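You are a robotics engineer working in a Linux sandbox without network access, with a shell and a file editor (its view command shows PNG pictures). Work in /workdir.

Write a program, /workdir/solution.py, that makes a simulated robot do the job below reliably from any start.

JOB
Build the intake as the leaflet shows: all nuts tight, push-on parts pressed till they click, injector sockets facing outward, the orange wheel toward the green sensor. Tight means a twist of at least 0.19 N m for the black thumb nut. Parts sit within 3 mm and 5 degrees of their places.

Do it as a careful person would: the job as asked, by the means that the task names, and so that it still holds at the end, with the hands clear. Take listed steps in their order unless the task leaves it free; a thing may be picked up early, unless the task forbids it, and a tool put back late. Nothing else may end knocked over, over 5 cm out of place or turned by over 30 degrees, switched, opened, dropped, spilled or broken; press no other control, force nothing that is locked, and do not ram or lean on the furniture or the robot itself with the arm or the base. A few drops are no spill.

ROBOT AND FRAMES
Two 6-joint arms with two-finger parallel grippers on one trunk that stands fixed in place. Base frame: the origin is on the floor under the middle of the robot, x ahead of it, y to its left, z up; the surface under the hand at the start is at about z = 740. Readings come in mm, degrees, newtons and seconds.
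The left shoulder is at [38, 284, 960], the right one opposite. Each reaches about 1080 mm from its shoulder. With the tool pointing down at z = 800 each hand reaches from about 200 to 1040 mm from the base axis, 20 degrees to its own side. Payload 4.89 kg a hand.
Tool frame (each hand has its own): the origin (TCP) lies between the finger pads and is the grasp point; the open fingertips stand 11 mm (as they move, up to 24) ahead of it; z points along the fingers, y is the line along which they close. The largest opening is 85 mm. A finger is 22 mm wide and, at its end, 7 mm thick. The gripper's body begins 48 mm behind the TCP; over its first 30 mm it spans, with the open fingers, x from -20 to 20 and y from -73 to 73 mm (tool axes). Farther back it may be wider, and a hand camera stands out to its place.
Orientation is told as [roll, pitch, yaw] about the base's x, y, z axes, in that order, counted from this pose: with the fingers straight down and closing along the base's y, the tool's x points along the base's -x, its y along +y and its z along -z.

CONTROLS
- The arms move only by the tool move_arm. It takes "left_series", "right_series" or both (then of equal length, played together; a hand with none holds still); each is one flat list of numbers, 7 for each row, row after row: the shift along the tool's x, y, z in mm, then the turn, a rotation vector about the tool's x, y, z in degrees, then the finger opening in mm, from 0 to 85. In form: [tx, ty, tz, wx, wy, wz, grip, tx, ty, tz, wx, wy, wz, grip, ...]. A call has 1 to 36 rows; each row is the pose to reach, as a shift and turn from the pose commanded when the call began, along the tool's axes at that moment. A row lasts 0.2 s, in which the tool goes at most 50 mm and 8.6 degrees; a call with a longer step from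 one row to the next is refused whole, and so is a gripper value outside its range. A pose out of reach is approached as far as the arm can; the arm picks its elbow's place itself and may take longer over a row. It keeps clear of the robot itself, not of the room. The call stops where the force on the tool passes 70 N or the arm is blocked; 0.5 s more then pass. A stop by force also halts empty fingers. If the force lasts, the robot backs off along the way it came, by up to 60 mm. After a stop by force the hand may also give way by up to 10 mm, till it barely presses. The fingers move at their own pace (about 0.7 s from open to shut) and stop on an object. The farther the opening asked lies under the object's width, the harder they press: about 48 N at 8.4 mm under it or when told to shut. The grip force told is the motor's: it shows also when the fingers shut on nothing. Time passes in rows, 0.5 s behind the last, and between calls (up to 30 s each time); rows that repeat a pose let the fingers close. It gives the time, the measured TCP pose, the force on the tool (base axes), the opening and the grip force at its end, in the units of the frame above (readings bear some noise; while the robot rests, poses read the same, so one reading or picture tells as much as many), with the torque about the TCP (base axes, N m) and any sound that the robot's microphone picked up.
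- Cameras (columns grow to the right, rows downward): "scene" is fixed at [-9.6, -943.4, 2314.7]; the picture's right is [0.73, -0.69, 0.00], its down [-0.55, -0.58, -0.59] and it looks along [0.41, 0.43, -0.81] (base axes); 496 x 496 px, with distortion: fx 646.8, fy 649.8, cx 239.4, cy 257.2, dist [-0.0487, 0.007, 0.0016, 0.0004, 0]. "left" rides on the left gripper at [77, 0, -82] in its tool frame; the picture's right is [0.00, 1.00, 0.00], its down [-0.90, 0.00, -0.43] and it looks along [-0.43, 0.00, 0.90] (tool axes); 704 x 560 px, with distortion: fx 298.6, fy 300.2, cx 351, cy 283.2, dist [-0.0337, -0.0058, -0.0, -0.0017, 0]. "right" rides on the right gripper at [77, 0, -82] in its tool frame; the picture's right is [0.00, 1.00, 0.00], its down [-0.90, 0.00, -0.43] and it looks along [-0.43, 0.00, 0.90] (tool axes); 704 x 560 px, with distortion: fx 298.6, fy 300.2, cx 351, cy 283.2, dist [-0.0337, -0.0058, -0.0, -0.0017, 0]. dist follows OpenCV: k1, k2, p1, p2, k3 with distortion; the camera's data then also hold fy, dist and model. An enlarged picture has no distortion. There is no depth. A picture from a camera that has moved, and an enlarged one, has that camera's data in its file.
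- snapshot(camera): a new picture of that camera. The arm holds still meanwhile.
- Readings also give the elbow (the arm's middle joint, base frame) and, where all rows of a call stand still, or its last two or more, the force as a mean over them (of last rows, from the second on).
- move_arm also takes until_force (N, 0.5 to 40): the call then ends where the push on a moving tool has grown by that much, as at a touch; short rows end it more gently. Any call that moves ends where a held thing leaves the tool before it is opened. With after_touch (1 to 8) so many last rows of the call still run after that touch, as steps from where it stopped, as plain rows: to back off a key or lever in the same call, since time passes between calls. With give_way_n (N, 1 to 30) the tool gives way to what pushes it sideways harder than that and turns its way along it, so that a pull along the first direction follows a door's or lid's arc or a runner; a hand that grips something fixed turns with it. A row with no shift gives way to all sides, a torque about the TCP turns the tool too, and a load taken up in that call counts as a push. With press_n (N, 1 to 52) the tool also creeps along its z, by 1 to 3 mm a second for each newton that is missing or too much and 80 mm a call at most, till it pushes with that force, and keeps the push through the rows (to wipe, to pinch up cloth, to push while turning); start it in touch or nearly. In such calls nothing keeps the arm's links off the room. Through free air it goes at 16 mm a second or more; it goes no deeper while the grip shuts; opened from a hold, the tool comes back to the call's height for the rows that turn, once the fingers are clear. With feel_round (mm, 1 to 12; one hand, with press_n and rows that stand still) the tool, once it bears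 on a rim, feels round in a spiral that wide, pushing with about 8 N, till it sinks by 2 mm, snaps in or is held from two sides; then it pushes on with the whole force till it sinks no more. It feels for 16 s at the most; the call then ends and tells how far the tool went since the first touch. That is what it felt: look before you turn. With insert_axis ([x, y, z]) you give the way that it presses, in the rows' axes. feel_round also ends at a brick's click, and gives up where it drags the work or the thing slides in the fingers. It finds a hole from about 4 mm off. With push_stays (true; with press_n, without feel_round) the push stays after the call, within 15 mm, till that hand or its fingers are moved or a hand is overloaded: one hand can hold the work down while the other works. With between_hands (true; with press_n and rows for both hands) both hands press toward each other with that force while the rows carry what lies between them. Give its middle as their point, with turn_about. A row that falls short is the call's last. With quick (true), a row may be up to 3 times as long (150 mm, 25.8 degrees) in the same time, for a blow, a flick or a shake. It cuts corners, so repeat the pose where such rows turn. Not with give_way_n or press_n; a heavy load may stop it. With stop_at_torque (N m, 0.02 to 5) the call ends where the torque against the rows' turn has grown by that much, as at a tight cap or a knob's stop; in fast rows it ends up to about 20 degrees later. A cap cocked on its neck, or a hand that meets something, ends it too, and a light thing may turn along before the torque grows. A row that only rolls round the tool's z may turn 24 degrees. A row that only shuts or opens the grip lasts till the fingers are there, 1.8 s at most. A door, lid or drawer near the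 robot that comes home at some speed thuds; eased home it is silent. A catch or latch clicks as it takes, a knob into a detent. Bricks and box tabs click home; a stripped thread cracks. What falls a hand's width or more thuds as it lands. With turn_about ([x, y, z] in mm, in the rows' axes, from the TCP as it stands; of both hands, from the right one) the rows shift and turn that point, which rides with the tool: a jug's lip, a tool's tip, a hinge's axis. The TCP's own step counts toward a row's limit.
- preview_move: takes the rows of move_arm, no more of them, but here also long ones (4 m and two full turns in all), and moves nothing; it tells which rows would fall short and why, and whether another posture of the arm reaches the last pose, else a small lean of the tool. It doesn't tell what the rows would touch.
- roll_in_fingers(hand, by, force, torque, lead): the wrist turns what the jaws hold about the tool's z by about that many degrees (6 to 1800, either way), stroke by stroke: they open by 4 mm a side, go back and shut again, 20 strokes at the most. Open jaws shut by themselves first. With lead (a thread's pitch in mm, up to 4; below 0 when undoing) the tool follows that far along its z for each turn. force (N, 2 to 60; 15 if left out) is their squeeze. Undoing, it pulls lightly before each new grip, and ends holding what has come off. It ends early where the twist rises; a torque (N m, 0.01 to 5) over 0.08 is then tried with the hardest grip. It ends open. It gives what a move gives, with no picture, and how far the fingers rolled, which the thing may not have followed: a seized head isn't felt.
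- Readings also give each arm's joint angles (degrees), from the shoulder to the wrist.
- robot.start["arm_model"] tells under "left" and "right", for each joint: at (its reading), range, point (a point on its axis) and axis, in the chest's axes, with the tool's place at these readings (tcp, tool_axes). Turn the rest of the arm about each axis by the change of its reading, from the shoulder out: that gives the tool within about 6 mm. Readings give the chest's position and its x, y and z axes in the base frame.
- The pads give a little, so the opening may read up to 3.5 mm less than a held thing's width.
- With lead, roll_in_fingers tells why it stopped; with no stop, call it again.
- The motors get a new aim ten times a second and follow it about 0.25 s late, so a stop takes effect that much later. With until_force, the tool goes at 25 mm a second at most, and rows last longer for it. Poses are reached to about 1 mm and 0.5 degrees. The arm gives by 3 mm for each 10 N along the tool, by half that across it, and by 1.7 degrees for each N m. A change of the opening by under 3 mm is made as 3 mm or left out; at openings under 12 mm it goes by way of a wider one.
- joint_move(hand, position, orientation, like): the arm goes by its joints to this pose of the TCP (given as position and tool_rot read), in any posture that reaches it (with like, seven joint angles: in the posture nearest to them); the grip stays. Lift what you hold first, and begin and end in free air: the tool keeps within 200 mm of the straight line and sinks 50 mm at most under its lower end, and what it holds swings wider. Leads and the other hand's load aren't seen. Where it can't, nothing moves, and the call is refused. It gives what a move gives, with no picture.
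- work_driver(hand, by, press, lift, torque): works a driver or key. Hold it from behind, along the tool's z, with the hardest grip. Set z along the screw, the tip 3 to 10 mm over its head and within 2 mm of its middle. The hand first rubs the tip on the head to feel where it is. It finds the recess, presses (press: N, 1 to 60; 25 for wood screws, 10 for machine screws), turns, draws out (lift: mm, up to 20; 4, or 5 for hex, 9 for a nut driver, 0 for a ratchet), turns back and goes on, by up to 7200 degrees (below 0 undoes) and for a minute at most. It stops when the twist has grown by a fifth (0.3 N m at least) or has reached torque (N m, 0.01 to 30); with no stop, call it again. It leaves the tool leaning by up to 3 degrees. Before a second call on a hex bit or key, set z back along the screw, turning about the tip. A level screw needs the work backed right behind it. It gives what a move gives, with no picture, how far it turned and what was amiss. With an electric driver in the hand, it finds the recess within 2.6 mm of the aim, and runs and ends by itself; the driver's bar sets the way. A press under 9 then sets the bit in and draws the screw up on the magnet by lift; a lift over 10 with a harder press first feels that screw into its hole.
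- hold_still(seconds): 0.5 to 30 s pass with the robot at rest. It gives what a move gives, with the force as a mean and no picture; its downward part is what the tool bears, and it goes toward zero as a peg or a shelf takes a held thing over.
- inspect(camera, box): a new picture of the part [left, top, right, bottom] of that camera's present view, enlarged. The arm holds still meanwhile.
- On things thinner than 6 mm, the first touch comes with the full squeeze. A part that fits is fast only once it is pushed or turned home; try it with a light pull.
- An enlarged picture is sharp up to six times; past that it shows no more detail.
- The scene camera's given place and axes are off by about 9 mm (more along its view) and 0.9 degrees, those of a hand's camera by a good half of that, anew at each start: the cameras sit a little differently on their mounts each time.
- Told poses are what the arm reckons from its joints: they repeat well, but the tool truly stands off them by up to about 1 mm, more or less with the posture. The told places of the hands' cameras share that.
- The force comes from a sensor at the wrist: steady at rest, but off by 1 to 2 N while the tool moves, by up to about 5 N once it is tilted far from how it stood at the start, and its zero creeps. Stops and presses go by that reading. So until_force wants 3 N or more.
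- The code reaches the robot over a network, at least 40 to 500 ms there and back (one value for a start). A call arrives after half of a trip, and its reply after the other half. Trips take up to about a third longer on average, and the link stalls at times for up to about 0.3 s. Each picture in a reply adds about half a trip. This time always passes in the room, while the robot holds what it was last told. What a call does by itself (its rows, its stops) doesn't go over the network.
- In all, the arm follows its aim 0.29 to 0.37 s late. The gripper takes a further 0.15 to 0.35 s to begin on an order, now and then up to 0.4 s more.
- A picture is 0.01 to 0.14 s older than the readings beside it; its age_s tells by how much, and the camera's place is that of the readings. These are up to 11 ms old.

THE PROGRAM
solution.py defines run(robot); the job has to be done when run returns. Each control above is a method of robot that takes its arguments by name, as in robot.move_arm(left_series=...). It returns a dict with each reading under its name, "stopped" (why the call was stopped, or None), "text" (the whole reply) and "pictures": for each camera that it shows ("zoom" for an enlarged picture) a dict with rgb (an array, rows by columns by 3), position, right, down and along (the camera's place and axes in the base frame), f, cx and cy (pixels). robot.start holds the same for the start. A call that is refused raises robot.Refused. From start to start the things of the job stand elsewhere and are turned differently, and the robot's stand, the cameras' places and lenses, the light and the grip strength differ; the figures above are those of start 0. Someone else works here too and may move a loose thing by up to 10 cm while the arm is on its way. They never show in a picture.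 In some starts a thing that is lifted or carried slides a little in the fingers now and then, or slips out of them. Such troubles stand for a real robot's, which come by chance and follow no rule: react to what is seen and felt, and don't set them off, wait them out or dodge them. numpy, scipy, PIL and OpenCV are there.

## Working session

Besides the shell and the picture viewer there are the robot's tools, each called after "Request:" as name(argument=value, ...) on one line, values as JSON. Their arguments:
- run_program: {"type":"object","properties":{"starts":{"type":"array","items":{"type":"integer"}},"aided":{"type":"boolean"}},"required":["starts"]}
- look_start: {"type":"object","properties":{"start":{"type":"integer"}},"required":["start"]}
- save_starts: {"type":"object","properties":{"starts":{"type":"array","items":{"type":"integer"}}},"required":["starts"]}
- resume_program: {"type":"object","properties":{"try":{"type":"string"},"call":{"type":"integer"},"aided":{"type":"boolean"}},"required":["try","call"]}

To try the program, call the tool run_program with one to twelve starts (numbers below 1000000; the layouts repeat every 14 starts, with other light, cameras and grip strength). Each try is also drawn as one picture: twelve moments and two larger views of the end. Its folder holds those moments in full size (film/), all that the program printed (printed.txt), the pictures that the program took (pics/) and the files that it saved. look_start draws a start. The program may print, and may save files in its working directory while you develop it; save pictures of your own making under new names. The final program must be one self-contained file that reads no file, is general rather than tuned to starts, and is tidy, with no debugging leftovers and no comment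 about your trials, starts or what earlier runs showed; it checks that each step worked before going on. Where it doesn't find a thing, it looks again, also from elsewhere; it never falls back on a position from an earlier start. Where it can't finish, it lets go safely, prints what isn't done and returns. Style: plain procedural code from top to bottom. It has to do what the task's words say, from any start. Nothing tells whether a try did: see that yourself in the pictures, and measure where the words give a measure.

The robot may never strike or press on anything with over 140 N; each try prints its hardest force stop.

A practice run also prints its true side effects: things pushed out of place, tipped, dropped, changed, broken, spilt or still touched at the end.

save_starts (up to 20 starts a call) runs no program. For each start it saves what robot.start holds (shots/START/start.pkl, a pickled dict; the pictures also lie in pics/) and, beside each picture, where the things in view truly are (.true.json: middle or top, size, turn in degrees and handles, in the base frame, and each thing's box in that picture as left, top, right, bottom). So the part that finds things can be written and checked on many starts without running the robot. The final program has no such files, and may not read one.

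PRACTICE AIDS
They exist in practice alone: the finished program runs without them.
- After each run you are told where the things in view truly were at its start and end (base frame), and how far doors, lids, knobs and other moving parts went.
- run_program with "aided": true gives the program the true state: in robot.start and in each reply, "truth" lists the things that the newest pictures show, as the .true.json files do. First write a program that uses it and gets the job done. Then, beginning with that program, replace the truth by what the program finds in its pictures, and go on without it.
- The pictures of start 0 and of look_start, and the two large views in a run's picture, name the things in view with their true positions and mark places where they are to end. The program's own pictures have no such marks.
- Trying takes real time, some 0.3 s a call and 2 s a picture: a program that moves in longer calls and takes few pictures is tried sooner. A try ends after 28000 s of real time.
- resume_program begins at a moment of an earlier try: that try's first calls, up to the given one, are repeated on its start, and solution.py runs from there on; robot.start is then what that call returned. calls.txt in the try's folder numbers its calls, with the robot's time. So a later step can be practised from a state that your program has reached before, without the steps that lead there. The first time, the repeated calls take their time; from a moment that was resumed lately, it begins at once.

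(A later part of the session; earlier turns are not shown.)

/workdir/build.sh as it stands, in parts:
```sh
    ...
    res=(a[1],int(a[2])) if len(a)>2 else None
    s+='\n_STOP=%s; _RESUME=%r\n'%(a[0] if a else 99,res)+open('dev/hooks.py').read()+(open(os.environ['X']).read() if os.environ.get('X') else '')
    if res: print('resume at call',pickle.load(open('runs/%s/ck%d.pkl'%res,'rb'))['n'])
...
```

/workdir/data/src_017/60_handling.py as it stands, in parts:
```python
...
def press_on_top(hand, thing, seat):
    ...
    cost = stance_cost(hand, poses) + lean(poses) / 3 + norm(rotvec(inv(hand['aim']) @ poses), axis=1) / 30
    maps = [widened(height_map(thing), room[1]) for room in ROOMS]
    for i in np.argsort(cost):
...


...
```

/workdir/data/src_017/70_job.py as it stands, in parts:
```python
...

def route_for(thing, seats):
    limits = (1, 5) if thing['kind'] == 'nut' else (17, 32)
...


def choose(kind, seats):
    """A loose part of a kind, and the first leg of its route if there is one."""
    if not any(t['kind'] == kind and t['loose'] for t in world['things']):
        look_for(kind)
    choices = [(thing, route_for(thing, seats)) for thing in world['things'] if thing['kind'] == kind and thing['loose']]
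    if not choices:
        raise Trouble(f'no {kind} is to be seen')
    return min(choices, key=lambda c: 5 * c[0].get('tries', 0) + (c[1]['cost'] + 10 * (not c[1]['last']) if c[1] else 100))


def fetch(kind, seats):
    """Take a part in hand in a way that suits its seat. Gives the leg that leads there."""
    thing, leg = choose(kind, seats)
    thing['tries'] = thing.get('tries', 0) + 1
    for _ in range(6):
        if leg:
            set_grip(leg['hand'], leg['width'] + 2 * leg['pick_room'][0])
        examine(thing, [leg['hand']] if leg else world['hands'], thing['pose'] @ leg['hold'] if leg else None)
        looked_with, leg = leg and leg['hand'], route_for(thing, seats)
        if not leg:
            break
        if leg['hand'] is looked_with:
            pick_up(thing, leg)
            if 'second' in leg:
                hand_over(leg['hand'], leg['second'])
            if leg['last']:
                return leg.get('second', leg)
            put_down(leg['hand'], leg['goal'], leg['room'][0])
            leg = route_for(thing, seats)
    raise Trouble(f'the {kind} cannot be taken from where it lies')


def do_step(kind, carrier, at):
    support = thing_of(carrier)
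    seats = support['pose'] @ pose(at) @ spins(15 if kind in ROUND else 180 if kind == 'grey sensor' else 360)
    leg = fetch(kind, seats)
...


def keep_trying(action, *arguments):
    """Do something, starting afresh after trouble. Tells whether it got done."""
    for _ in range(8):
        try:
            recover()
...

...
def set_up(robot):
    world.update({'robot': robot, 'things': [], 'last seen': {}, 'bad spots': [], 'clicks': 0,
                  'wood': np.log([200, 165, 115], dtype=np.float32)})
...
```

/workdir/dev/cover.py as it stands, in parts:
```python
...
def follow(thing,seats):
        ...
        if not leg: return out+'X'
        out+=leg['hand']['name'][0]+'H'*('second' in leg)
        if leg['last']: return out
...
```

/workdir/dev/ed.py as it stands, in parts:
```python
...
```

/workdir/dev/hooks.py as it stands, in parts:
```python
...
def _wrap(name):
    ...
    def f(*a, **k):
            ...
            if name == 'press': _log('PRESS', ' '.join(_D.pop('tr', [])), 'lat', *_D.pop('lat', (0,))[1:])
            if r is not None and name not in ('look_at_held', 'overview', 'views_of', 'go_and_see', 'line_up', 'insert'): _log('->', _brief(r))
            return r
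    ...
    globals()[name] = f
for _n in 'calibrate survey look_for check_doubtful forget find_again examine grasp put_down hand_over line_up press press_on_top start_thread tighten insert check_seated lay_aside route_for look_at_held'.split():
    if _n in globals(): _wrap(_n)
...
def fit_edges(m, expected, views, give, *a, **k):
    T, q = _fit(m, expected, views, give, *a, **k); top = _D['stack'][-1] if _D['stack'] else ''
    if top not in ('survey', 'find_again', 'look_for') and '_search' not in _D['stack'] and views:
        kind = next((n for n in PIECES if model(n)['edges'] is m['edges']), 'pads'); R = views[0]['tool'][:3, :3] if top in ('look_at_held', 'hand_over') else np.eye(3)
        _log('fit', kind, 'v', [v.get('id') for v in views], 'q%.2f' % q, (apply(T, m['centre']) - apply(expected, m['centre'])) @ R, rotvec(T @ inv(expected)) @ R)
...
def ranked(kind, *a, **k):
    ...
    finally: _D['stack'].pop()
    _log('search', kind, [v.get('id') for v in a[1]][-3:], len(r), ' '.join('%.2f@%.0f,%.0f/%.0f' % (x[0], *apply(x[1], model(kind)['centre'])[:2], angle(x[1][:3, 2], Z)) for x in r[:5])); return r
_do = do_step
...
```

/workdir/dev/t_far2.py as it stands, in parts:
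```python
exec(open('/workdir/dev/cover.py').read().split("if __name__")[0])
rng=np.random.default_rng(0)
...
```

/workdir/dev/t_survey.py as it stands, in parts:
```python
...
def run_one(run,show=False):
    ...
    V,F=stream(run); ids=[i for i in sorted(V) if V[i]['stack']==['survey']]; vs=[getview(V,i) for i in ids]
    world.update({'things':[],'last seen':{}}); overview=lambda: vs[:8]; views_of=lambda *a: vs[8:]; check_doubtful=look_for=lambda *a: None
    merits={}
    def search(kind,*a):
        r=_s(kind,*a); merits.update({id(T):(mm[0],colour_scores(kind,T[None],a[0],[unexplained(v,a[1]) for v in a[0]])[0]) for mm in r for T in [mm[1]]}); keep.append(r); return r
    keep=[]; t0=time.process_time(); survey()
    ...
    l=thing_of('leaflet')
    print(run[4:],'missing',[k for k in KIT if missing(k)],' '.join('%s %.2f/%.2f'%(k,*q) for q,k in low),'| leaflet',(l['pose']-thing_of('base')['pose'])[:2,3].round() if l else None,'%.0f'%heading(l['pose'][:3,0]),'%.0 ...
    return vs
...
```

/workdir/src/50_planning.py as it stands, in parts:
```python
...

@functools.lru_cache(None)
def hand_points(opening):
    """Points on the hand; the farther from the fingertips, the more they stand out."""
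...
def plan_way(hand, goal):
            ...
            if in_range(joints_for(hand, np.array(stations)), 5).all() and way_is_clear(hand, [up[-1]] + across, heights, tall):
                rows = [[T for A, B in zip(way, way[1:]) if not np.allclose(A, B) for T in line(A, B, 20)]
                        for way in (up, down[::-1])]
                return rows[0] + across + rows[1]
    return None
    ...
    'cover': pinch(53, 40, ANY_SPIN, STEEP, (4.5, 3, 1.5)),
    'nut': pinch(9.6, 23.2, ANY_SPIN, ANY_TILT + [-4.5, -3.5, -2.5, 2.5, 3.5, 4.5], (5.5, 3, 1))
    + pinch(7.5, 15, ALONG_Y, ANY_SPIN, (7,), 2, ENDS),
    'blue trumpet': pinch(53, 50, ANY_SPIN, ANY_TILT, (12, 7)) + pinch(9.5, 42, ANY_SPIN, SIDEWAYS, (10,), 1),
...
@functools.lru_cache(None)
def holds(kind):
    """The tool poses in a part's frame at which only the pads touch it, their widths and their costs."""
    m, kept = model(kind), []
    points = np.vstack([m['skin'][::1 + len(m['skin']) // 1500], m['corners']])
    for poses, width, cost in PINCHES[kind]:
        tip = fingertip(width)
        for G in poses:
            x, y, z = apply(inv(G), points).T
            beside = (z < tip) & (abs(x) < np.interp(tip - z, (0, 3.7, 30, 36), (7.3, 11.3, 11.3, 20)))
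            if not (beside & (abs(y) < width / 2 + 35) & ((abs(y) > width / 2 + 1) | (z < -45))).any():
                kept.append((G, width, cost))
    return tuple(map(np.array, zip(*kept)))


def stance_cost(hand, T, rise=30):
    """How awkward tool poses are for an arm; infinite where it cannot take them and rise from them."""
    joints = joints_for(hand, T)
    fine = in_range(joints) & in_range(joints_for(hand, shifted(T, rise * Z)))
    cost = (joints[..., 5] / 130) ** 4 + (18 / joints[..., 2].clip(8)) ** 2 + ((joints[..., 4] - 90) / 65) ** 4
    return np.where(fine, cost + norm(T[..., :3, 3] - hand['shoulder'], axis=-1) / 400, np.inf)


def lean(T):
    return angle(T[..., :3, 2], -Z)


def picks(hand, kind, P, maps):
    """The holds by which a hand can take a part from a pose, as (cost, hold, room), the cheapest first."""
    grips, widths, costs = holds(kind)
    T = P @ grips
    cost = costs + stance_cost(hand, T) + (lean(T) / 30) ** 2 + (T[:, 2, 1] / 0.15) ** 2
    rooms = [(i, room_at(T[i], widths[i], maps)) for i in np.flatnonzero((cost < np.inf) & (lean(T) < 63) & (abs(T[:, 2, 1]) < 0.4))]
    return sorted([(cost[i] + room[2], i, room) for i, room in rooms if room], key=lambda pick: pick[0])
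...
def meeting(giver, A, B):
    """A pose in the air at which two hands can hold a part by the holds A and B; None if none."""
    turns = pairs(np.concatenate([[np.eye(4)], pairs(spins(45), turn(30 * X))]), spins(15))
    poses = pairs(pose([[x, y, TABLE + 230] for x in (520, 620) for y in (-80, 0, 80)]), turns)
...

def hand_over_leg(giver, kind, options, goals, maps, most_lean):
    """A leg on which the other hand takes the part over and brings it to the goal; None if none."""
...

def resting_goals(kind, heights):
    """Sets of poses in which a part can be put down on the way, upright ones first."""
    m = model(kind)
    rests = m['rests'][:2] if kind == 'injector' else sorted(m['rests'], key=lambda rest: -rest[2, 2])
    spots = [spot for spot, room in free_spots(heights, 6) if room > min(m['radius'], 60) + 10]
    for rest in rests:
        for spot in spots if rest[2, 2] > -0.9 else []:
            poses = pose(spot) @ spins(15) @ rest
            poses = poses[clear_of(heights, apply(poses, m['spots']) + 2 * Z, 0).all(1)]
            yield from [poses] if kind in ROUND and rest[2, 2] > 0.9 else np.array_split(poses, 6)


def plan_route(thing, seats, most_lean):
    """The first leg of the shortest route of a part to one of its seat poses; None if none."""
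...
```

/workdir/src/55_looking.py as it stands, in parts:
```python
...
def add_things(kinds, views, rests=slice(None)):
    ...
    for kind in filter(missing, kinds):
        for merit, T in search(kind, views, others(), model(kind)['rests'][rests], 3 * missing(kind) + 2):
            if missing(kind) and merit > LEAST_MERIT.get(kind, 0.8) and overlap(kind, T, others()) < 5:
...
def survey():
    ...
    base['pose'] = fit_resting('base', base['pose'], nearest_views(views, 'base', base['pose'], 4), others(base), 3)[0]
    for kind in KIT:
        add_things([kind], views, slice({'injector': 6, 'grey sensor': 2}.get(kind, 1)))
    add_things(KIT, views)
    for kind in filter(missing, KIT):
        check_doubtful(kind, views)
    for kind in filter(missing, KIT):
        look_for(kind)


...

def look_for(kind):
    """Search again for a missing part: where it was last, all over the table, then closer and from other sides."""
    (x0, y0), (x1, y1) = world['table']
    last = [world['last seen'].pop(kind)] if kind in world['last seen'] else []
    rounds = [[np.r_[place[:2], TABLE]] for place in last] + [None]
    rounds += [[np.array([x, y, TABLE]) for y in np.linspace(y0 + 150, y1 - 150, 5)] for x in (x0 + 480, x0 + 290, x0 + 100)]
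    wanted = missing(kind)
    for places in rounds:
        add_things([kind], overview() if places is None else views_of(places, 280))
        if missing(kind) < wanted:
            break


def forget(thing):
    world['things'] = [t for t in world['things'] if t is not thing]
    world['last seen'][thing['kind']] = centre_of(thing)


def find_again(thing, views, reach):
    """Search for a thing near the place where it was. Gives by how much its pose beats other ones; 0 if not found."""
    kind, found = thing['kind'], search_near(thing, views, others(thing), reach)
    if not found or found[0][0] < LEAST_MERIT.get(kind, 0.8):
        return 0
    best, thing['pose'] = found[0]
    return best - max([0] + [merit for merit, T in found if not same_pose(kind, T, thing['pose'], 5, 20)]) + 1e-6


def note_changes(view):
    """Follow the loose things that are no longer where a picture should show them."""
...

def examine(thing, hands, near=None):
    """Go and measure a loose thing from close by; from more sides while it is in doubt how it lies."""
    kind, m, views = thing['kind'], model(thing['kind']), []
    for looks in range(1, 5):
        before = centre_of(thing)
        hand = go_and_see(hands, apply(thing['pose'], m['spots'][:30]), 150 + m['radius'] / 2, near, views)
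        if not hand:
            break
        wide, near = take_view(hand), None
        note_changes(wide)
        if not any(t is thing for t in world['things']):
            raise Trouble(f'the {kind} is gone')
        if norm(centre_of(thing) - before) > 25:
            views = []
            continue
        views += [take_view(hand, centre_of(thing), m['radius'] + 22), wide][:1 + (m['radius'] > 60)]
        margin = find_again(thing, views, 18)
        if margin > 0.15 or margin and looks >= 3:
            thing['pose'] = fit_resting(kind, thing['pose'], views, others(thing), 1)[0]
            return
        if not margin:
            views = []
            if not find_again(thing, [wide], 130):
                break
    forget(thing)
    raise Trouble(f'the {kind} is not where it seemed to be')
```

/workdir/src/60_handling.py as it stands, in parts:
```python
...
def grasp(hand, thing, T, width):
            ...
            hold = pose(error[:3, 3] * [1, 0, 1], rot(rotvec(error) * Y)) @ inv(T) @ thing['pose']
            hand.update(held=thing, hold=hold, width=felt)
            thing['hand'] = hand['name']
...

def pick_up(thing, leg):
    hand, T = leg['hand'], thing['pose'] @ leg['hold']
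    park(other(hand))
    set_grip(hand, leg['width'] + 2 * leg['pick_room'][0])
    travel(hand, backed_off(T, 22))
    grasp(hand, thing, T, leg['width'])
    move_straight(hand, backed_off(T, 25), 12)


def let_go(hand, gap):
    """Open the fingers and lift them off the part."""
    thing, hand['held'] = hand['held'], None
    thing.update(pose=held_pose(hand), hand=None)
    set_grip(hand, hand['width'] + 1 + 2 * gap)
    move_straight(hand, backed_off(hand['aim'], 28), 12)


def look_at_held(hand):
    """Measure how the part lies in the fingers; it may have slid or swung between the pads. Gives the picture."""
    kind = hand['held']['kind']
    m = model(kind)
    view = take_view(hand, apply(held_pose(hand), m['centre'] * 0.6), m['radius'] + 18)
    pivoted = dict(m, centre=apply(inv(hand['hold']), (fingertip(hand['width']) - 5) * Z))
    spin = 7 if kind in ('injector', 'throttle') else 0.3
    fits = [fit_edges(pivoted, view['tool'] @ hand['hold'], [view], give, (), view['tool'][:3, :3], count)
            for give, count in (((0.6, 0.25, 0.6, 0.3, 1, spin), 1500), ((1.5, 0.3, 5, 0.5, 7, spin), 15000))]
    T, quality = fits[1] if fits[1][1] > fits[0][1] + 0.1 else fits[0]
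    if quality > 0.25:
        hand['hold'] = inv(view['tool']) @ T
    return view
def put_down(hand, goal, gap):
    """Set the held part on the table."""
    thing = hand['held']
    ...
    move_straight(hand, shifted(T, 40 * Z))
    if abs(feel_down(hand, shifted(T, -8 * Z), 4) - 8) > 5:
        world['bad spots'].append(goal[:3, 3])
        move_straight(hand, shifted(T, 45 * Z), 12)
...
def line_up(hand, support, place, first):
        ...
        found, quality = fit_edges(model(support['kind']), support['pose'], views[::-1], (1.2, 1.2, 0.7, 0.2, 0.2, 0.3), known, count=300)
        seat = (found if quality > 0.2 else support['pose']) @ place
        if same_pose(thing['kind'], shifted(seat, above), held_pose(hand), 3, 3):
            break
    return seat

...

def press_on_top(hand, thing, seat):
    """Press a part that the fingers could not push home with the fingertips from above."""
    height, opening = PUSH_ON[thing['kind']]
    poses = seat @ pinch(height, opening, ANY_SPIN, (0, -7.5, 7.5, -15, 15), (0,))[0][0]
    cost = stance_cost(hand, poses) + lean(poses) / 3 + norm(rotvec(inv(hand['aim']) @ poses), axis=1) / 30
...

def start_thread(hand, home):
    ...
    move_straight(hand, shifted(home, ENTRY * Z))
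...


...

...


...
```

```bash
cd /workdir && python - <<'E'
import sys; sys.path.insert(0,'dev')
from ed import *
P='src/50_planning.py'
sub(P,'''ANY_TILT + [-4.5, -3.5, -2.5, 2.5, 3.5, 4.5], (5.5, 3, 1))
    + pinch(7.5, 15,''','''ANY_TILT + [-6, -4.5, 4.5, 6], (5.5, 3, 1))
    + pinch(6.5, 23.2, ANY_SPIN, SIDEWAYS, (5.5, 3, 1), 0.5) + pinch(7.5, 15,''')
sub(P,'''@functools.lru_cache(None)
def holds(kind):''','''def only_pads_touch(points, width):
    """Whether a part, given by its points in the tool's frame, keeps clear of the rest of the gripper."""
    x, y, z = points.T
    back = fingertip(width) - z
    beside = (back > 0) & (abs(x) < np.interp(back, (0, 3.7, 30, 36), (7.3, 11.3, 11.3, 20)))
    return not (beside & (abs(y) < width / 2 + 35) & ((abs(y) > width / 2 + 1) | (z < -45))).any()


@functools.lru_cache(None)
def holds(kind):''')
func(P,'holds','''
def holds(kind):
    """The tool poses in a part's frame at which it is usually held, their widths and their costs."""
    m = model(kind)
    points = np.vstack([m['skin'][::1 + len(m['skin']) // 1500], m['corners']])
    kept = [(G, width, cost) for poses, width, cost in PINCHES[kind] for G in poses
            if only_pads_touch(apply(inv(G), points), width)]
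    return tuple(map(np.array, zip(*kept)))


def rough_holds(hand, kind, P, count=20000):
    """Holds found by trial for a part as it lies: wherever two of its faces would meet the pads squarely."""
    m, random, up = model(kind), np.random.default_rng(), P[2, :3]
    skin, normals = (m[key][::1 + len(m['skin']) // 3000] for key in ('skin', 'skin_normals'))
    i = random.choice(np.flatnonzero(abs(normals @ up) < 0.6), count)
    y = unit(normals[i] + random.normal(0, 0.07, (count, 3)))
    z = np.einsum('nij,nj->ni', rot(y * random.uniform(-60, 60, (count, 1))), unit(y * (y @ up)[:, None] - up))
    tips = pose(skin[i], np.stack([np.cross(y, z), y, z], -1)) @ pose(random.uniform((-6, 0, 3), (6, 0, 11), (count, 3)))
    kept = [(np.eye(4), 0, np.inf)]
    for G in tips[stance_cost(hand, P @ tips @ pose(-22 * Z)) < np.inf][:4000]:
        points, facing = apply(inv(G), skin), normals @ G[:3, 1]
        x, y, z = points.T
        under_pads = (z < 0) & (z > -36) & (abs(x) < np.interp(-z, (0, 3.7), (7, 11)))
        low, high = y[under_pads].min(), y[under_pads].max()
        a, b = (points[under_pads & (z < -2.5) & (abs(y - face) < 0.6) & (side * facing > 0.93)] for face, side in ((low, -1), (high, 1)))
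        if len(a) and len(b) and high - low < 72 and norm((a[:, None] - b)[..., ::2], axis=-1).min() < 1.5 + (high - low) / 6:
            middle, bite = apply(G, (a.mean(0) + b.mean(0)) / 2), min(-a[:, 2].min(), -b[:, 2].min(), 8)
            G = G @ pose([0, (low + high) / 2, -fingertip(high - low)])
            if only_pads_touch(apply(inv(G), skin), high - low):
                kept.append((G, high - low, 8 - bite + norm(np.cross(middle - m['centre'], up)) / 8))
    return tuple(map(np.array, zip(*kept)))
''')
func(P,'picks','''
def cheapest(legs):
    return min(filter(None, legs), key=lambda leg: leg['cost'], default=None)


def picks(hand, choice, P, maps):
    """The holds of a choice by which a hand can take a part from a pose, the cheapest first."""
    grips, widths, costs = choice
    T = P @ grips
    cost = costs + stance_cost(hand, T) + (lean(T) / 30) ** 2 + (T[:, 2, 1] / 0.15) ** 2
    rooms = [(i, room_at(T[i], widths[i], maps)) for i in np.flatnonzero((cost < np.inf) & (lean(T) < 63) & (abs(T[:, 2, 1]) < 0.62))]
    found = [dict(cost=cost[i] + room[2], hand=hand, hold=grips[i], width=widths[i], pick_room=room) for i, room in rooms if room]
    return sorted(found, key=lambda pick: pick['cost'])


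def holds_from_above(hand, kind, most_lean):
    """The holds by which a hand might bring a part to its seat, whether or not it can take it so."""
    return [dict(cost=cost, hand=hand, hold=G, width=width) for G, width, cost in zip(*holds(kind)) if lean(G) < most_lean]
''')
func(P,'carry','''
def carry(options, goals, maps, most_lean):
    """The cheapest of one hand's picks and the goal poses that go together, as a leg of a route; None if none."""
    if not options:
        return None
    T = pairs(goals, np.array([pick['hold'] for pick in options]))
    upright = np.flatnonzero(lean(T) < most_lean)
    cost = np.array([pick['cost'] for pick in options])[upright % len(options)]
    cost += stance_cost(options[0]['hand'], T[upright]) + (lean(T[upright]) / (most_lean / 2.5)) ** 2
    best = None
    for k in np.argsort(cost)[:150]:
        if cost[k] >= (best['cost'] if best else np.inf):
            break
        pick = options[upright[k] % len(options)]
        room = room_at(T[upright[k]], pick['width'], maps)
        if room:
            best = cheapest([best, dict(pick, cost=cost[k] + room[2] / 2, goal=goals[upright[k] // len(options)], room=room)])
    return best
''')
sub(P,"pairs(spins(45), turn(30 * X))]), spins(15))","pairs(spins(45), turn(np.outer((30, 60, 90), X)))]), spins(15))")
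func(P,'hand_over_leg','''
def hand_over_leg(kind, options, goals, maps, most_lean):
    """A leg on which the other hand takes the part over and brings it to the goal; None if none."""
    giver = options[0]['hand']
    from_above = holds_from_above(other(giver), kind, most_lean)
    for _ in range(6):
        second = carry(from_above, goals, maps, most_lean)
        if not second:
            break
        apart = [pick for pick in options if norm((pick['hold'] - second['hold'])[:3, 3]) > 20 and pick['hold'][2, 3] < 30]
        for pick in apart[:25 if kind == 'injector' else 150]:
            if hands_apart(pick['hold'], pick['width'], second['hold'], second['width']):
                if meeting(giver, pick['hold'], second['hold']) is not None:
                    return dict(pick, cost=pick['cost'] + second['cost'], second=second)
        from_above = [pick for pick in from_above if pick['hold'] is not second['hold']]
    return None
''')
func(P,'resting_goals','''
def resting_goals(kind, heights):
    """Sets of poses in which a part can be put down on the way, upright ones first."""
    m = model(kind)
    rests = sorted(m['rests'][:{'injector': 2, 'rail': 1}.get(kind)], key=lambda rest: -rest[2, 2])
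    spots = [spot for spot, room in free_spots(heights, 6) if room > min(m['radius'], 60) + 10]
    for rest in rests:
        for spot in spots:
            poses = pose(spot) @ spins(15) @ rest
            poses = poses[clear_of(heights, apply(poses, m['spots']) + 2 * Z, 0).all(1)]
            if len(poses) >= 6:
                yield from [poses] if kind in ROUND and abs(rest[2, 2]) > 0.9 else np.array_split(poses, 6)
''')
func(P,'plan_route','''
def plan_route(thing, seats, most_lean, rough):
    """The first leg of the shortest route of a part to one of its seat poses; None if none.

    A `rough` route begins with a hold found by trial, which only serves to get the part to a better place.
    """
    kind, heights, hands = thing['kind'], height_map(others(thing)), world['hands']
    maps = [widened(heights, room[1]) for room in ROOMS]
    if not any(carry(holds_from_above(hand, kind, most_lean), seats, maps, most_lean) for hand in hands):
        return None
    queue, seen = [(thing['pose'], None)], []
    while queue:
        P, first = queue.pop(0)
        by_trial = rough and not first
        options = [picks(hand, rough_holds(hand, kind, P) if by_trial else holds(kind), P, maps) for hand in hands]
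        leg = None if by_trial else cheapest(carry(found, seats, maps, most_lean) for found in options)
        if not leg and (kind == 'injector' and not by_trial or kind == 'rail' and P[2, 2] < 0.5):
            leg = cheapest(hand_over_leg(kind, found, seats, maps, most_lean) for found in options if found)
        if leg:
            return first or dict(leg, last=True)
        goal_sets = resting_goals(kind, heights) if len(seen) < 30 else []
        stops = filter(None, (cheapest(carry(found, goals, maps, 63) for found in options) for goals in goal_sets))
        stops = sorted(stops, key=lambda leg: leg['cost'] - 10 * leg['goal'][2, 2])
        fresh = [leg for leg in stops if not any(same_pose(kind, leg['goal'], T, 30, 30) for T in seen)]
        seen += [leg['goal'] for leg in fresh[:10]]
        queue += [(leg['goal'], first or dict(leg, last=False)) for leg in fresh[:10]]
    return None
''')
sub(P,'''                rows = [[T for A, B in zip(way, way[1:]) if not np.allclose(A, B) for T in line(A, B, 20)]
                        for way in (up, down[::-1])]
                return rows[0] + across + rows[1]''','''                rows = [[T for A, B, step in zip(way, way[1:], steps) if not np.allclose(A, B) for T in line(A, B, step)]
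                        for way, steps in ((up, (20, 20)), (down[::-1], (20, 10)))]
                return rows[0] + across + rows[1]''')

L='src/55_looking.py'
sub(L,'''        for merit, T in search(kind, views, others(), model(kind)['rests'][rests]''','''        for merit, _, T in search(kind, views, others(), model(kind)['rests'][rests]''')
sub(L,'''    for kind in KIT:
        add_things([kind], views, slice(''','''    leaflet = thing_of('leaflet')
    if leaflet:
        leaflet['pose'] = fit_leaflet(leaflet['pose'], views)
    for kind in KIT:
        add_things([kind], views, slice(''')
sub(L,'''        check_doubtful(kind, views)
    for kind in filter(missing, KIT):
        look_for(kind)
''','''        check_doubtful(kind, search(kind, views, others(), model(kind)['rests'], 5))
''')
func(L,'check_doubtful','''
def check_doubtful(kind, found):
    """Have a close look at what might be a missing thing."""
    for merit, _, T in found[:3]:
        if missing(kind) and merit > 0.4 and overlap(kind, T, others()) < 8:
            thing = dict(kind=kind, pose=T, loose=True)
            world['things'].append(thing)
            if not examine(thing, world['hands']):
                remove(thing)
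''')
func(L,'look_for','''
def look_for(kind):
    """Search again for a missing thing: where it was last, all over the table, then closer and from other sides."""
    (x0, y0), (x1, y1) = world['table']
    wanted, lost, views = missing(kind), world['lost'].get(kind), []
    if lost:
        for _ in range(2):
            place = np.r_[centre_of(lost)[:2], TABLE + 20]
            hand = go_and_see(world['hands'], place + 60 * np.array([X, Y, -X, -Y]), 260, earlier=views)
            views += [take_view(hand)] if hand else []
        add_things([kind], views)
        if missing(kind) == wanted and views:
            found = best_first(search_near(lost, views, others(), 150) + search_perched(lost, views, others(), 130))
            check_doubtful(kind, [item for k, item in enumerate(found)
                                  if not any(same_pose(kind, item[2], T, 20, 181) for _, _, T in found[:k])])
    for x in (None, x0 + 480, x0 + 290, x0 + 100):
        if missing(kind) == wanted:
            views = views_of([np.array([x, y, TABLE]) for y in np.linspace(y0 + 150, y1 - 150, 5)], 280) if x else overview()
            add_things([kind], views)
    world['searches in vain'][kind] = (world['searches in vain'].get(kind, 0) + 1) * (missing(kind) == wanted)


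def look_for_missing():
    for kind in KIT:
        while missing(kind) and world['searches in vain'].get(kind, 0) < 2:
            look_for(kind)
''')
func(L,'forget','''
def remove(thing):
    world['things'] = [t for t in world['things'] if t is not thing]


def lose(thing):
    remove(thing)
    world['lost'][thing['kind']] = thing
''')
func(L,'find_again','')
func(L,'note_changes','''
def is_gone(thing, view):
    """Whether a view shows clearly that a thing is no longer at its place on the table."""
    image = unexplained(view, others(thing))
    seen = np.mean(lookup(view, image, apply(thing['pose'], model(thing['kind'])['spots'])) != UNSEEN)
    poses = shifted(thing['pose'], np.array(list(itertools.product((-3, 0, 3), (-3, 0, 3), (0,)))))
    return (seen > 0.8 and norm(centre_of(thing) - view['camera'][:3, 3]) < 380
            and colour_scores(thing['kind'], poses, [view], [image]).max() < 0.05)


def note_changes(view, skipped=None):
    """Follow the loose things that have been moved."""
    for thing in others(skipped):
        if thing['loose'] and thing['kind'] != 'leaflet' and is_gone(thing, view):
            found = search_near(thing, [view], others(thing), 130)
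            if found and found[0][0] > LEAST_MERIT.get(thing['kind'], 0.8):
                thing['pose'] = found[0][2]
            else:
                lose(thing)
''')
func(L,'examine','''
def examine(thing, hands, near=None):
    """Go and measure a loose thing from close by, from more sides while in doubt. Tells whether it was found."""
    kind, m, views, looks = thing['kind'], model(thing['kind']), [], 0
    for _ in range(6):
        before = centre_of(thing)
        hand = go_and_see(hands, apply(thing['pose'], m['spots'][:30]), 150 + m['radius'] / 2, near, views)
        if not hand:
            break
        wide, near, looks = take_view(hand), None, looks + 1
        note_changes(wide, thing)
        views += [take_view(hand, before, m['radius'] + 22), wide][:1 + (m['radius'] > 60)]
        known = others(thing)
        found = search_near(thing, views, known, 18)
        if not found or found[0][1] < GOOD_FIT:
            moved = [item for item in search_near(thing, [wide], known, 130) if not same_pose(kind, item[2], thing['pose'], 20, 181)]
            found = best_first(found + moved + (search_perched(thing, views, known, 25) if looks > 1 else []))
        if found and found[0][0] > LEAST_MERIT.get(kind, 0.8):
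            merit, quality, thing['pose'] = found[0]
            rival = max([0] + [other_merit for other_merit, _, T in found if not same_pose(kind, T, thing['pose'], 5, 20)])
            if norm(centre_of(thing) - before) > 20:
                views, looks = [], 0
            elif quality > GOOD_FIT and merit > rival + 0.15 or looks >= 3:
                fit = fit_resting if at_rest(kind, thing['pose']) else fit_perched
                thing['pose'] = fit(kind, thing['pose'], views, known, 1)[0]
                return True
        elif looks >= 2:
            break
    return False
''')

H='src/60_handling.py'
sub(H,"hand.update(held=thing, hold=hold, width=felt)","hand.update(held=thing, hold=hold, width=felt, warned=False)")
func(H,'pick_up','''
def pick_up(thing, leg):
    """Take a part, after a last look from right above it."""
    hand, m = leg['hand'], model(thing['kind'])
    park(other(hand))
    set_grip(hand, leg['width'] + 2 * leg['pick_room'][0])
    travel(hand, backed_off(thing['pose'] @ leg['hold'], 22))
    view = take_view(hand, centre_of(thing), m['radius'] + 15)
    found, quality = fit_edges(m, thing['pose'], [view], (1, 1, 0.1, 0.05, 0.05, 0.5), others(thing), count=300)
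    if quality > 0.35:
        thing['pose'] = found
    elif thing['tries'] < 4:
        raise Trouble(f'the {thing["kind"]} is no longer at its place')
    T = thing['pose'] @ leg['hold']
    grasp(hand, thing, T, leg['width'])
    move_straight(hand, backed_off(T, 25), 12)
''')
func(H,'look_at_held','''
def look_at_held(hand):
    """Measure how the part lies in the fingers; it may have slid or swung between the pads. Gives the picture."""
    kind = hand['held']['kind']
    view = take_view(hand, apply(held_pose(hand), model(kind)['centre'] * 0.6), model(kind)['radius'] + 18)
    pivot = apply(inv(hand['hold']), (fingertip(hand['width']) - 5) * Z)
    T, quality = fit_likely(kind, view['tool'] @ hand['hold'], view, (0.6, 0.25, 0.6, 0.3, 1), (1.5, 0.3, 5, 0.5, 7),
                            axes=view['tool'][:3, :3], centre=pivot)
    if quality > 0.25:
        hand['hold'] = inv(view['tool']) @ T
    return view
''')
sub(H,'''    """Set the held part on the table."""''','''    """Set the held part on the table. After a touch at the wrong height it is tried once more, elsewhere."""''')
sub(H,'''- 8) > 5:
        world['bad''','''- 8) > 5 and not hand['warned']:
        hand['warned'] = True
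        world['bad''')
sub(H,'''        seat = (found if quality > 0.2 else support['pose']) @ place
''','''        seat = (found if quality > 0.2 else support['pose']) @ place
        if quality > GOOD_FIT:
            support['pose'] = between(support['pose'], found, 0.3)
''')
func(H,'start_thread','''
def start_thread(hand, home):
    """Set the nut on its stud and give it a first turn under a light push. Tells whether it then holds."""
    axis = pose((home @ hand['hold'])[:3, 3])

    def turned(T, degrees):
        return axis @ turn(np.multiply.outer(degrees, -Z)) @ inv(axis) @ T

    angles = np.arange(0, 171, 5)
    back, ahead = (angles[np.cumprod(in_range(joints_for(hand, turned(shifted(home, 14 * Z), way * angles)))).sum() - 1]
                   for way in (-1, 1))
    room = JOINT_HIGH[5] - 5 + hand['side'] * joints_for(hand, home)[5]
    ahead = min(ahead, room)
    back = np.clip(100 - ahead, 0, back)
    move_straight(hand, shifted(turned(home, -back), ENTRY * Z))
    feel_to(hand, shifted(turned(home, -back), -2 * Z), 4)
    angles = np.linspace(0, back + ahead, 23)
    send(hand, shifted(turned(hand['aim'], angles), -np.outer(1.5 + angles / 360, Z)))
    end = hand['aim']
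    caught = feel_to(hand, shifted(end, 7 * Z), 7)
    if caught:
        send(hand, line(hand['aim'], shifted(end, 1.5 * Z)))
        set_grip(hand, hand['width'] + 9, free=True)
    return caught
''')
E
```

```text
(no output)
```

```bash
cd /workdir && python - <<'E'
import sys; sys.path.insert(0,'dev')
from ed import *
H='src/60_handling.py'
func(H,'start_thread','''
def about_nut(hand, T, degrees):
    """A tool pose turned clockwise about the axis of the held nut."""
    axis = pose((T @ hand['hold'])[:3, 3])
    return axis @ turn(np.multiply.outer(degrees, -Z)) @ inv(axis) @ T


def start_thread(hand, home):
    """Set the nut on its stud and give it a first turn under a light push. Tells whether it then holds."""
    angles, over = np.arange(5, 171, 5), shifted(home, ENTRY * Z)
    back, ahead = (5 * np.cumprod(in_range(joints_for(hand, about_nut(hand, over, way * angles)))).sum() for way in (-1, 1))
    back = np.clip(110 - ahead, 0, back)
    move_straight(hand, about_nut(hand, over, -back))
    feel_to(hand, shifted(about_nut(hand, home, -back), -2 * Z), 4)
    angles = np.linspace(0, back + ahead, 23)
    send(hand, shifted(about_nut(hand, hand['aim'], angles), -np.outer(1.5 + angles / 360, Z)))
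    turned = hand['aim']
    caught = feel_to(hand, shifted(turned, 7 * Z), 7)
    if caught:
        send(hand, line(hand['aim'], shifted(turned, 1.5 * Z)))
    return caught
''')
sub(H,"def tighten(hand):","def tighten(hand, home):")
sub(H,'''    aside = apply(''','''    if lean(home) > 2:
        move_straight(hand, shifted(home, (hand['aim'] - home)[2, 3] * Z))
    aside = apply(''')
sub(H,"if not tighten(hand):","if not tighten(hand, home):")
sub(H,'''                    press_on_top(hand, thing, seat)
                return''','''                    press_on_top(hand, thing, seat)
                    if not world['clicks']:
                        raise Trouble(f'the {kind} did not click')
                return''')
func(H,'check_seated','''
def check_seated(hand, thing, seat):
    """Look whether a part that has been let go sits in its place; from other sides too if it seems not to."""
    kind, m, views = thing['kind'], model(thing['kind']), []
    while hand:
        views.append(take_view(hand, apply(seat, m['centre']), m['radius'] + 18))
        found, quality = fit_likely(kind, seat, views[-1], (0.5, 0.5, 0.7, 0.5, 0.5), (0.7, 0.7, 3, 2, 2), others(thing))
        if quality > 0.4:
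            thing['pose'] = found
            if same_pose(kind, found, seat, 3.3, 4.5):
                thing.update(pose=shifted(found, (seat - found)[2, 3] * Z) if kind == 'cover' else seat, loose=False)
                return
        hand = len(views) < 3 and go_and_see(world['hands'], apply(seat, m['spots'][:30]), 150 + m['radius'] / 2, earlier=views)
    raise Trouble(f'the {kind} does not sit right')
''')
sub(H,'''            forget(thing)
            set_grip(hand, 40)''','''            lose(thing)
            set_grip(hand, 40)''')
sub(H,'''            thing['pose'] = held_pose(hand)
            lose''','''            thing.update(pose=held_pose(hand), hand=None)
            lose''')
J='src/70_job.py'
func(J,'route_for','''
def route_for(thing, seats, rough=False):
    """The first leg of a part's route: by the usual holds unless told otherwise, with the hand as upright as can be."""
    upright, leaning = (1, 8) if thing['kind'] == 'nut' else (17, 32)
    ways = [(leaning, True)] * rough + [(upright, False), (leaning, False), (leaning, True)]
    return next(filter(None, (plan_route(thing, seats, *way) for way in ways)), None)
''')
func(J,'choose','''
def choose(kind, seats):
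    """A loose part of a kind, and the first leg of its route if there is one. One that lies on other things goes first."""
    choices = []
    for thing in world['things']:
        if thing['kind'] == kind and thing['loose']:
            leg = route_for(thing, seats)
            cost = leg['cost'] + 10 * (not leg['last']) if leg else 100
            choices.append((cost + 5 * thing.setdefault('tries', 0) + 50 * at_rest(kind, thing['pose']), thing, leg))
    if not choices:
        raise Trouble(f'no {kind} is to be seen')
    return min(choices, key=lambda choice: choice[0])[1:]
''')
func(J,'fetch','''
def fetch(kind, seats):
    """Take a part in hand in a way that suits its seat. Gives the leg that leads there."""
    thing, leg = choose(kind, seats)
    thing['tries'] += 1
    for stop in range(5):
        if leg:
            set_grip(leg['hand'], leg['width'] + 2 * leg['pick_room'][0])
        if not (leg and examine(thing, [leg['hand']], thing['pose'] @ leg['hold']) or examine(thing, world['hands'])):
            lose(thing)
            raise Trouble(f'the {kind} is not where it seemed to be')
        leg = route_for(thing, seats, rough=stop == 0 and thing['tries'] % 3 == 0)
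        if not leg:
            break
        pick_up(thing, leg)
        if 'second' in leg:
            hand_over(leg['hand'], leg['second'])
        if leg['last']:
            return leg.get('second', leg)
        put_down(leg['hand'], leg['goal'], leg['room'][0])
        leg = route_for(thing, seats)
    raise Trouble(f'the {kind} cannot be taken from where it lies')
''')
sub(J,'''    support = thing_of(carrier)
''','''    look_for_missing()
    support = thing_of(carrier)
''')
sub(J,"for _ in range(8):\n        try","for _ in range(12):\n        try")
sub(J,"'last seen': {}, ","'lost': {}, 'searches in vain': {}, ")
D='dev/hooks.py'
sub(D,"look_for check_doubtful forget find_again examine","look_for check_doubtful lose examine pick_up search_perched plan_route")
sub(D,"'last seen': {}, ","'lost': {}, 'searches in vain': {}, ")
sub(D,"if top not in ('survey', 'find_again', 'look_for')","if top not in ('survey', 'look_for')")
sub(D,"'%.2f@%.0f,%.0f/%.0f' % (x[0], *apply(x[1], model(kind)['centre'])[:2], angle(x[1][:3, 2], Z))","'%.2f(%.2f)@%.0f,%.0f,%.0f/%.0f' % (x[0], x[1], *apply(x[2], model(kind)['centre']), angle(x[2][:3, 2], Z))")
sub(D,"('look_at_held', 'overview',","('look_at_held', 'search_perched', 'plan_route', 'overview',")
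sub(D,"examine pick_up search_perched plan_route","examine pick_up search_perched")
sub(D,"if model(n)['edges'] is m['edges']), 'pads')","if model(n)['solids'] is m['solids']), 'pads')")
sub('dev/cover.py',"'last seen':{}","'lost':{},'searches in vain':{}")
sub('dev/cover.py',"height_map(thing)","height_map(others(thing))")
sub('dev/t_survey.py',"'last seen':{}","'lost':{},'searches in vain':{}")
sub('dev/t_survey.py',"merits.update({id(T):(mm[0],colour_scores(kind,T[None],a[0],[unexplained(v,a[1]) for v in a[0]])[0]) for mm in r for T in [mm[1]]})","merits.update({id(mm[2]):mm[:2] for mm in r})")
sub('dev/t_survey.py',"if missing(k)],","if missing(k)],")
E
grep -n "find_again\|forget(" src/*.py; cat > dev/t_far.py <<'E'
exec(open('/workdir/dev/cover.py').read().split("if __name__")[0])
def show(leg): 
    return leg and (leg['hand']['name'],round(leg['cost'],1),round(leg['width'],1),leg['pick_room'],leg['last'],'second' in leg,'lean',lean(thing['pose']@leg['hold']).round(),(thing['pose']@leg['hold'])[2,1].round(2))
for run in ('017_start16','017_start27'):
  for rough in (False,True,True):
    load_ck(run,3); thing=[t for t in world['things'] if t['kind']=='injector' and t['loose']][0]
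    t0=time.process_time(); leg=route_for(thing,seats_of(3),rough); print(run,show(leg),round(time.process_time()-t0,1))
load_ck('017_start16',12)
for thing in [t for t in world['things'] if t['kind']=='nut' and t['loose']]:
    t0=time.process_time(); leg=route_for(thing,seats_of(12)); print(centre_of(thing),show(leg),leg and joints_for(leg['hand'],leg['goal']@leg['hold']),round(time.process_time()-t0,1))
E
python dev/t_far.py
```

```text
017_start16 ('left', np.float64(15.9), np.float64(27.5), (4, 2.5, 1), False, False, 'lean', np.float64(40.0), np.float64(-0.22)) 3.1
017_start16 ('left', np.float64(14.2), np.float64(28.1), (4, 2.5, 1), False, False, 'lean', np.float64(42.0), np.float64(-0.22)) 3.1
017_start16 ('left', np.float64(16.4), np.float64(28.5), (4, 2.5, 1), False, False, 'lean', np.float64(37.0), np.float64(-0.18)) 3.1
017_start27 ('left', np.float64(11.8), np.float64(52.0), (2.5, 1.2, 3), False, False, 'lean', np.float64(22.0), np.float64(0.07)) 0.9
017_start27 ('right', np.float64(7.4), np.float64(52.4), (6, 4, 0), False, False, 'lean', np.float64(22.0), np.float64(0.12)) 2.3
017_start27 ('right', np.float64(7.0), np.float64(52.3), (6, 4, 0), False, False, 'lean', np.float64(20.0), np.float64(0.06)) 2.2
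[728.47 203.74 747.5 ] ('right', np.float64(8.2), np.float64(23.2), (6, 4, 0), True, False, 'lean', np.float64(4.0), np.float64(-0.0)) [ 18.1   74.23  16.93  95.6   89.01 -11.88] 1.0
[827.16 258.7  747.5 ] ('left', np.float64(8.7), np.float64(23.2), (6, 4, 0), True, False, 'lean', np.float64(6.0), np.float64(0.0)) [ 18.33  72.52  20.86  99.25  88.86 -11.6 ] 0.5
```

```bash
cd /workdir && python - <<'E'
import sys; sys.path.insert(0,'dev')
from ed import *
sub('src/70_job.py',"""if not (leg and examine(thing, [leg['hand']], thing['pose'] @ leg['hold']) or examine(thing, world['hands'])):""","if not examine(thing, leg):")
L='src/55_looking.py'
sub(L,"def examine(thing, hands, near=None):","def examine(thing, leg=None):")
sub(L,"""    for _ in range(6):
        before = centre_of(thing)
        hand = go_and_see(hands, apply(thing['pose'], m['spots'][:30]), 150 + m['radius'] / 2, near, views)
""","""    hand, near = (leg['hand'], thing['pose'] @ leg['hold']) if leg else (None, None)
    for _ in range(6):
        before, target = centre_of(thing), (apply(thing['pose'], m['spots'][:30]), 150 + m['radius'] / 2, near, views)
        hand = hand and go_and_see([hand], *target) or go_and_see(world['hands'], *target)
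""")
sub(L,"if not examine(thing, world['hands']):","if not examine(thing):")
sub('dev/cover.py',"out+=leg['hand']['name'][0]+","out+=leg['hand']['name'][0]+'*'*(not any(np.array_equal(leg['hold'],G) for G in holds(thing['kind'])[0]))+")
E
(timeout 560 python dev/cover.py 6 injector nut rail "green sensor" "grey sensor" > /tmp/c1 2>&1 &) ; timeout 560 python dev/cover.py 6 "silver trumpet" "blue trumpet" restrictor throttle filter cover > /tmp/c2 2>&1; sleep 5; cat /tmp/c1 /tmp/c2
```

```text
injector (90, 97) lH lH lH rH lH rlH 0.9s
injector (90, -97) lH lH lH rH lH lH 0.4s
injector (78, 97) llH lH lH llH lH llH 1.2s
injector (78, -97) llH lH lH rH lH l*lH 1.3s
injector (102, 97) lH lH lH rH lH lH 0.6s
injector (102, -97) lH lH lH rH lH lH 0.5s
injector (63, 180) lH l r rH l*lH X[903.  61.] 1.7s
injector (0, 0) l r r r l r 0.2s
nut (0, 0) l r l lr l r 0.7s
nut (180, 0) X[887. 260.] X[858. -27.] X[834. 211.] llr lll llr 11.6s
nut (90, 0) ll llr ll lr ll llr 2.9s
rail (0, 0) r l r r r l 0.1s
rail (180, 0) lH lH lH lH lH lH 0.2s
rail (90, 0) l*H l*H l*H l*H l*H l*H 1.8s
rail (35, 180) l l r r l l 0.1s
green sensor (93, 0) r*rr rll r*rr rr rr rr 3.7s
green sensor (0, 0) r r r r r r 0.3s
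silver trumpet (0, 0) r r r r r r 0.4s
silver trumpet (180, 0) rlll rlll rll rlll rrr rrrr 5.7s
silver trumpet (81, 0) ll rl rr rr rr rr 0.9s
blue trumpet (0, 0) r r r r r r 0.3s
blue trumpet (180, 0) rlll rrr r*lll rlll rrr rrr 4.4s
blue trumpet (85, 0) rll rr r*ll rll rr rr 2.0s
restrictor (91, 0) rr rr rr rr rr rr 1.0s
restrictor (0, 0) r r r r r r 0.3s
restrictor (180, 0) rrr rrr rrr rrr rrr rrr 2.9s
throttle (0, 0) r r r r r r 0.2s
throttle (180, 0) rrr rrr rrr rrr rrr rrr 2.2s
throttle (90, 25) rr rr rr rr rr rr 0.5s
throttle (90, 155) rr rr rr rr rr rr 0.6s
throttle (90, -45) rr rr rr rr rr rr 0.6s
throttle (90, -135) rr rr rrr rr rr rr 0.9s
filter (0, 0) r r r r r r 0.3s
filter (180, 0) rrr rrr X[ 838. -480.] rrr rrr X[ 921. -399.] 6.3s
filter (98, 0) rr rr rr rr rr rr 1.0s
cover (0, 0) r r r r r r 0.2s
```

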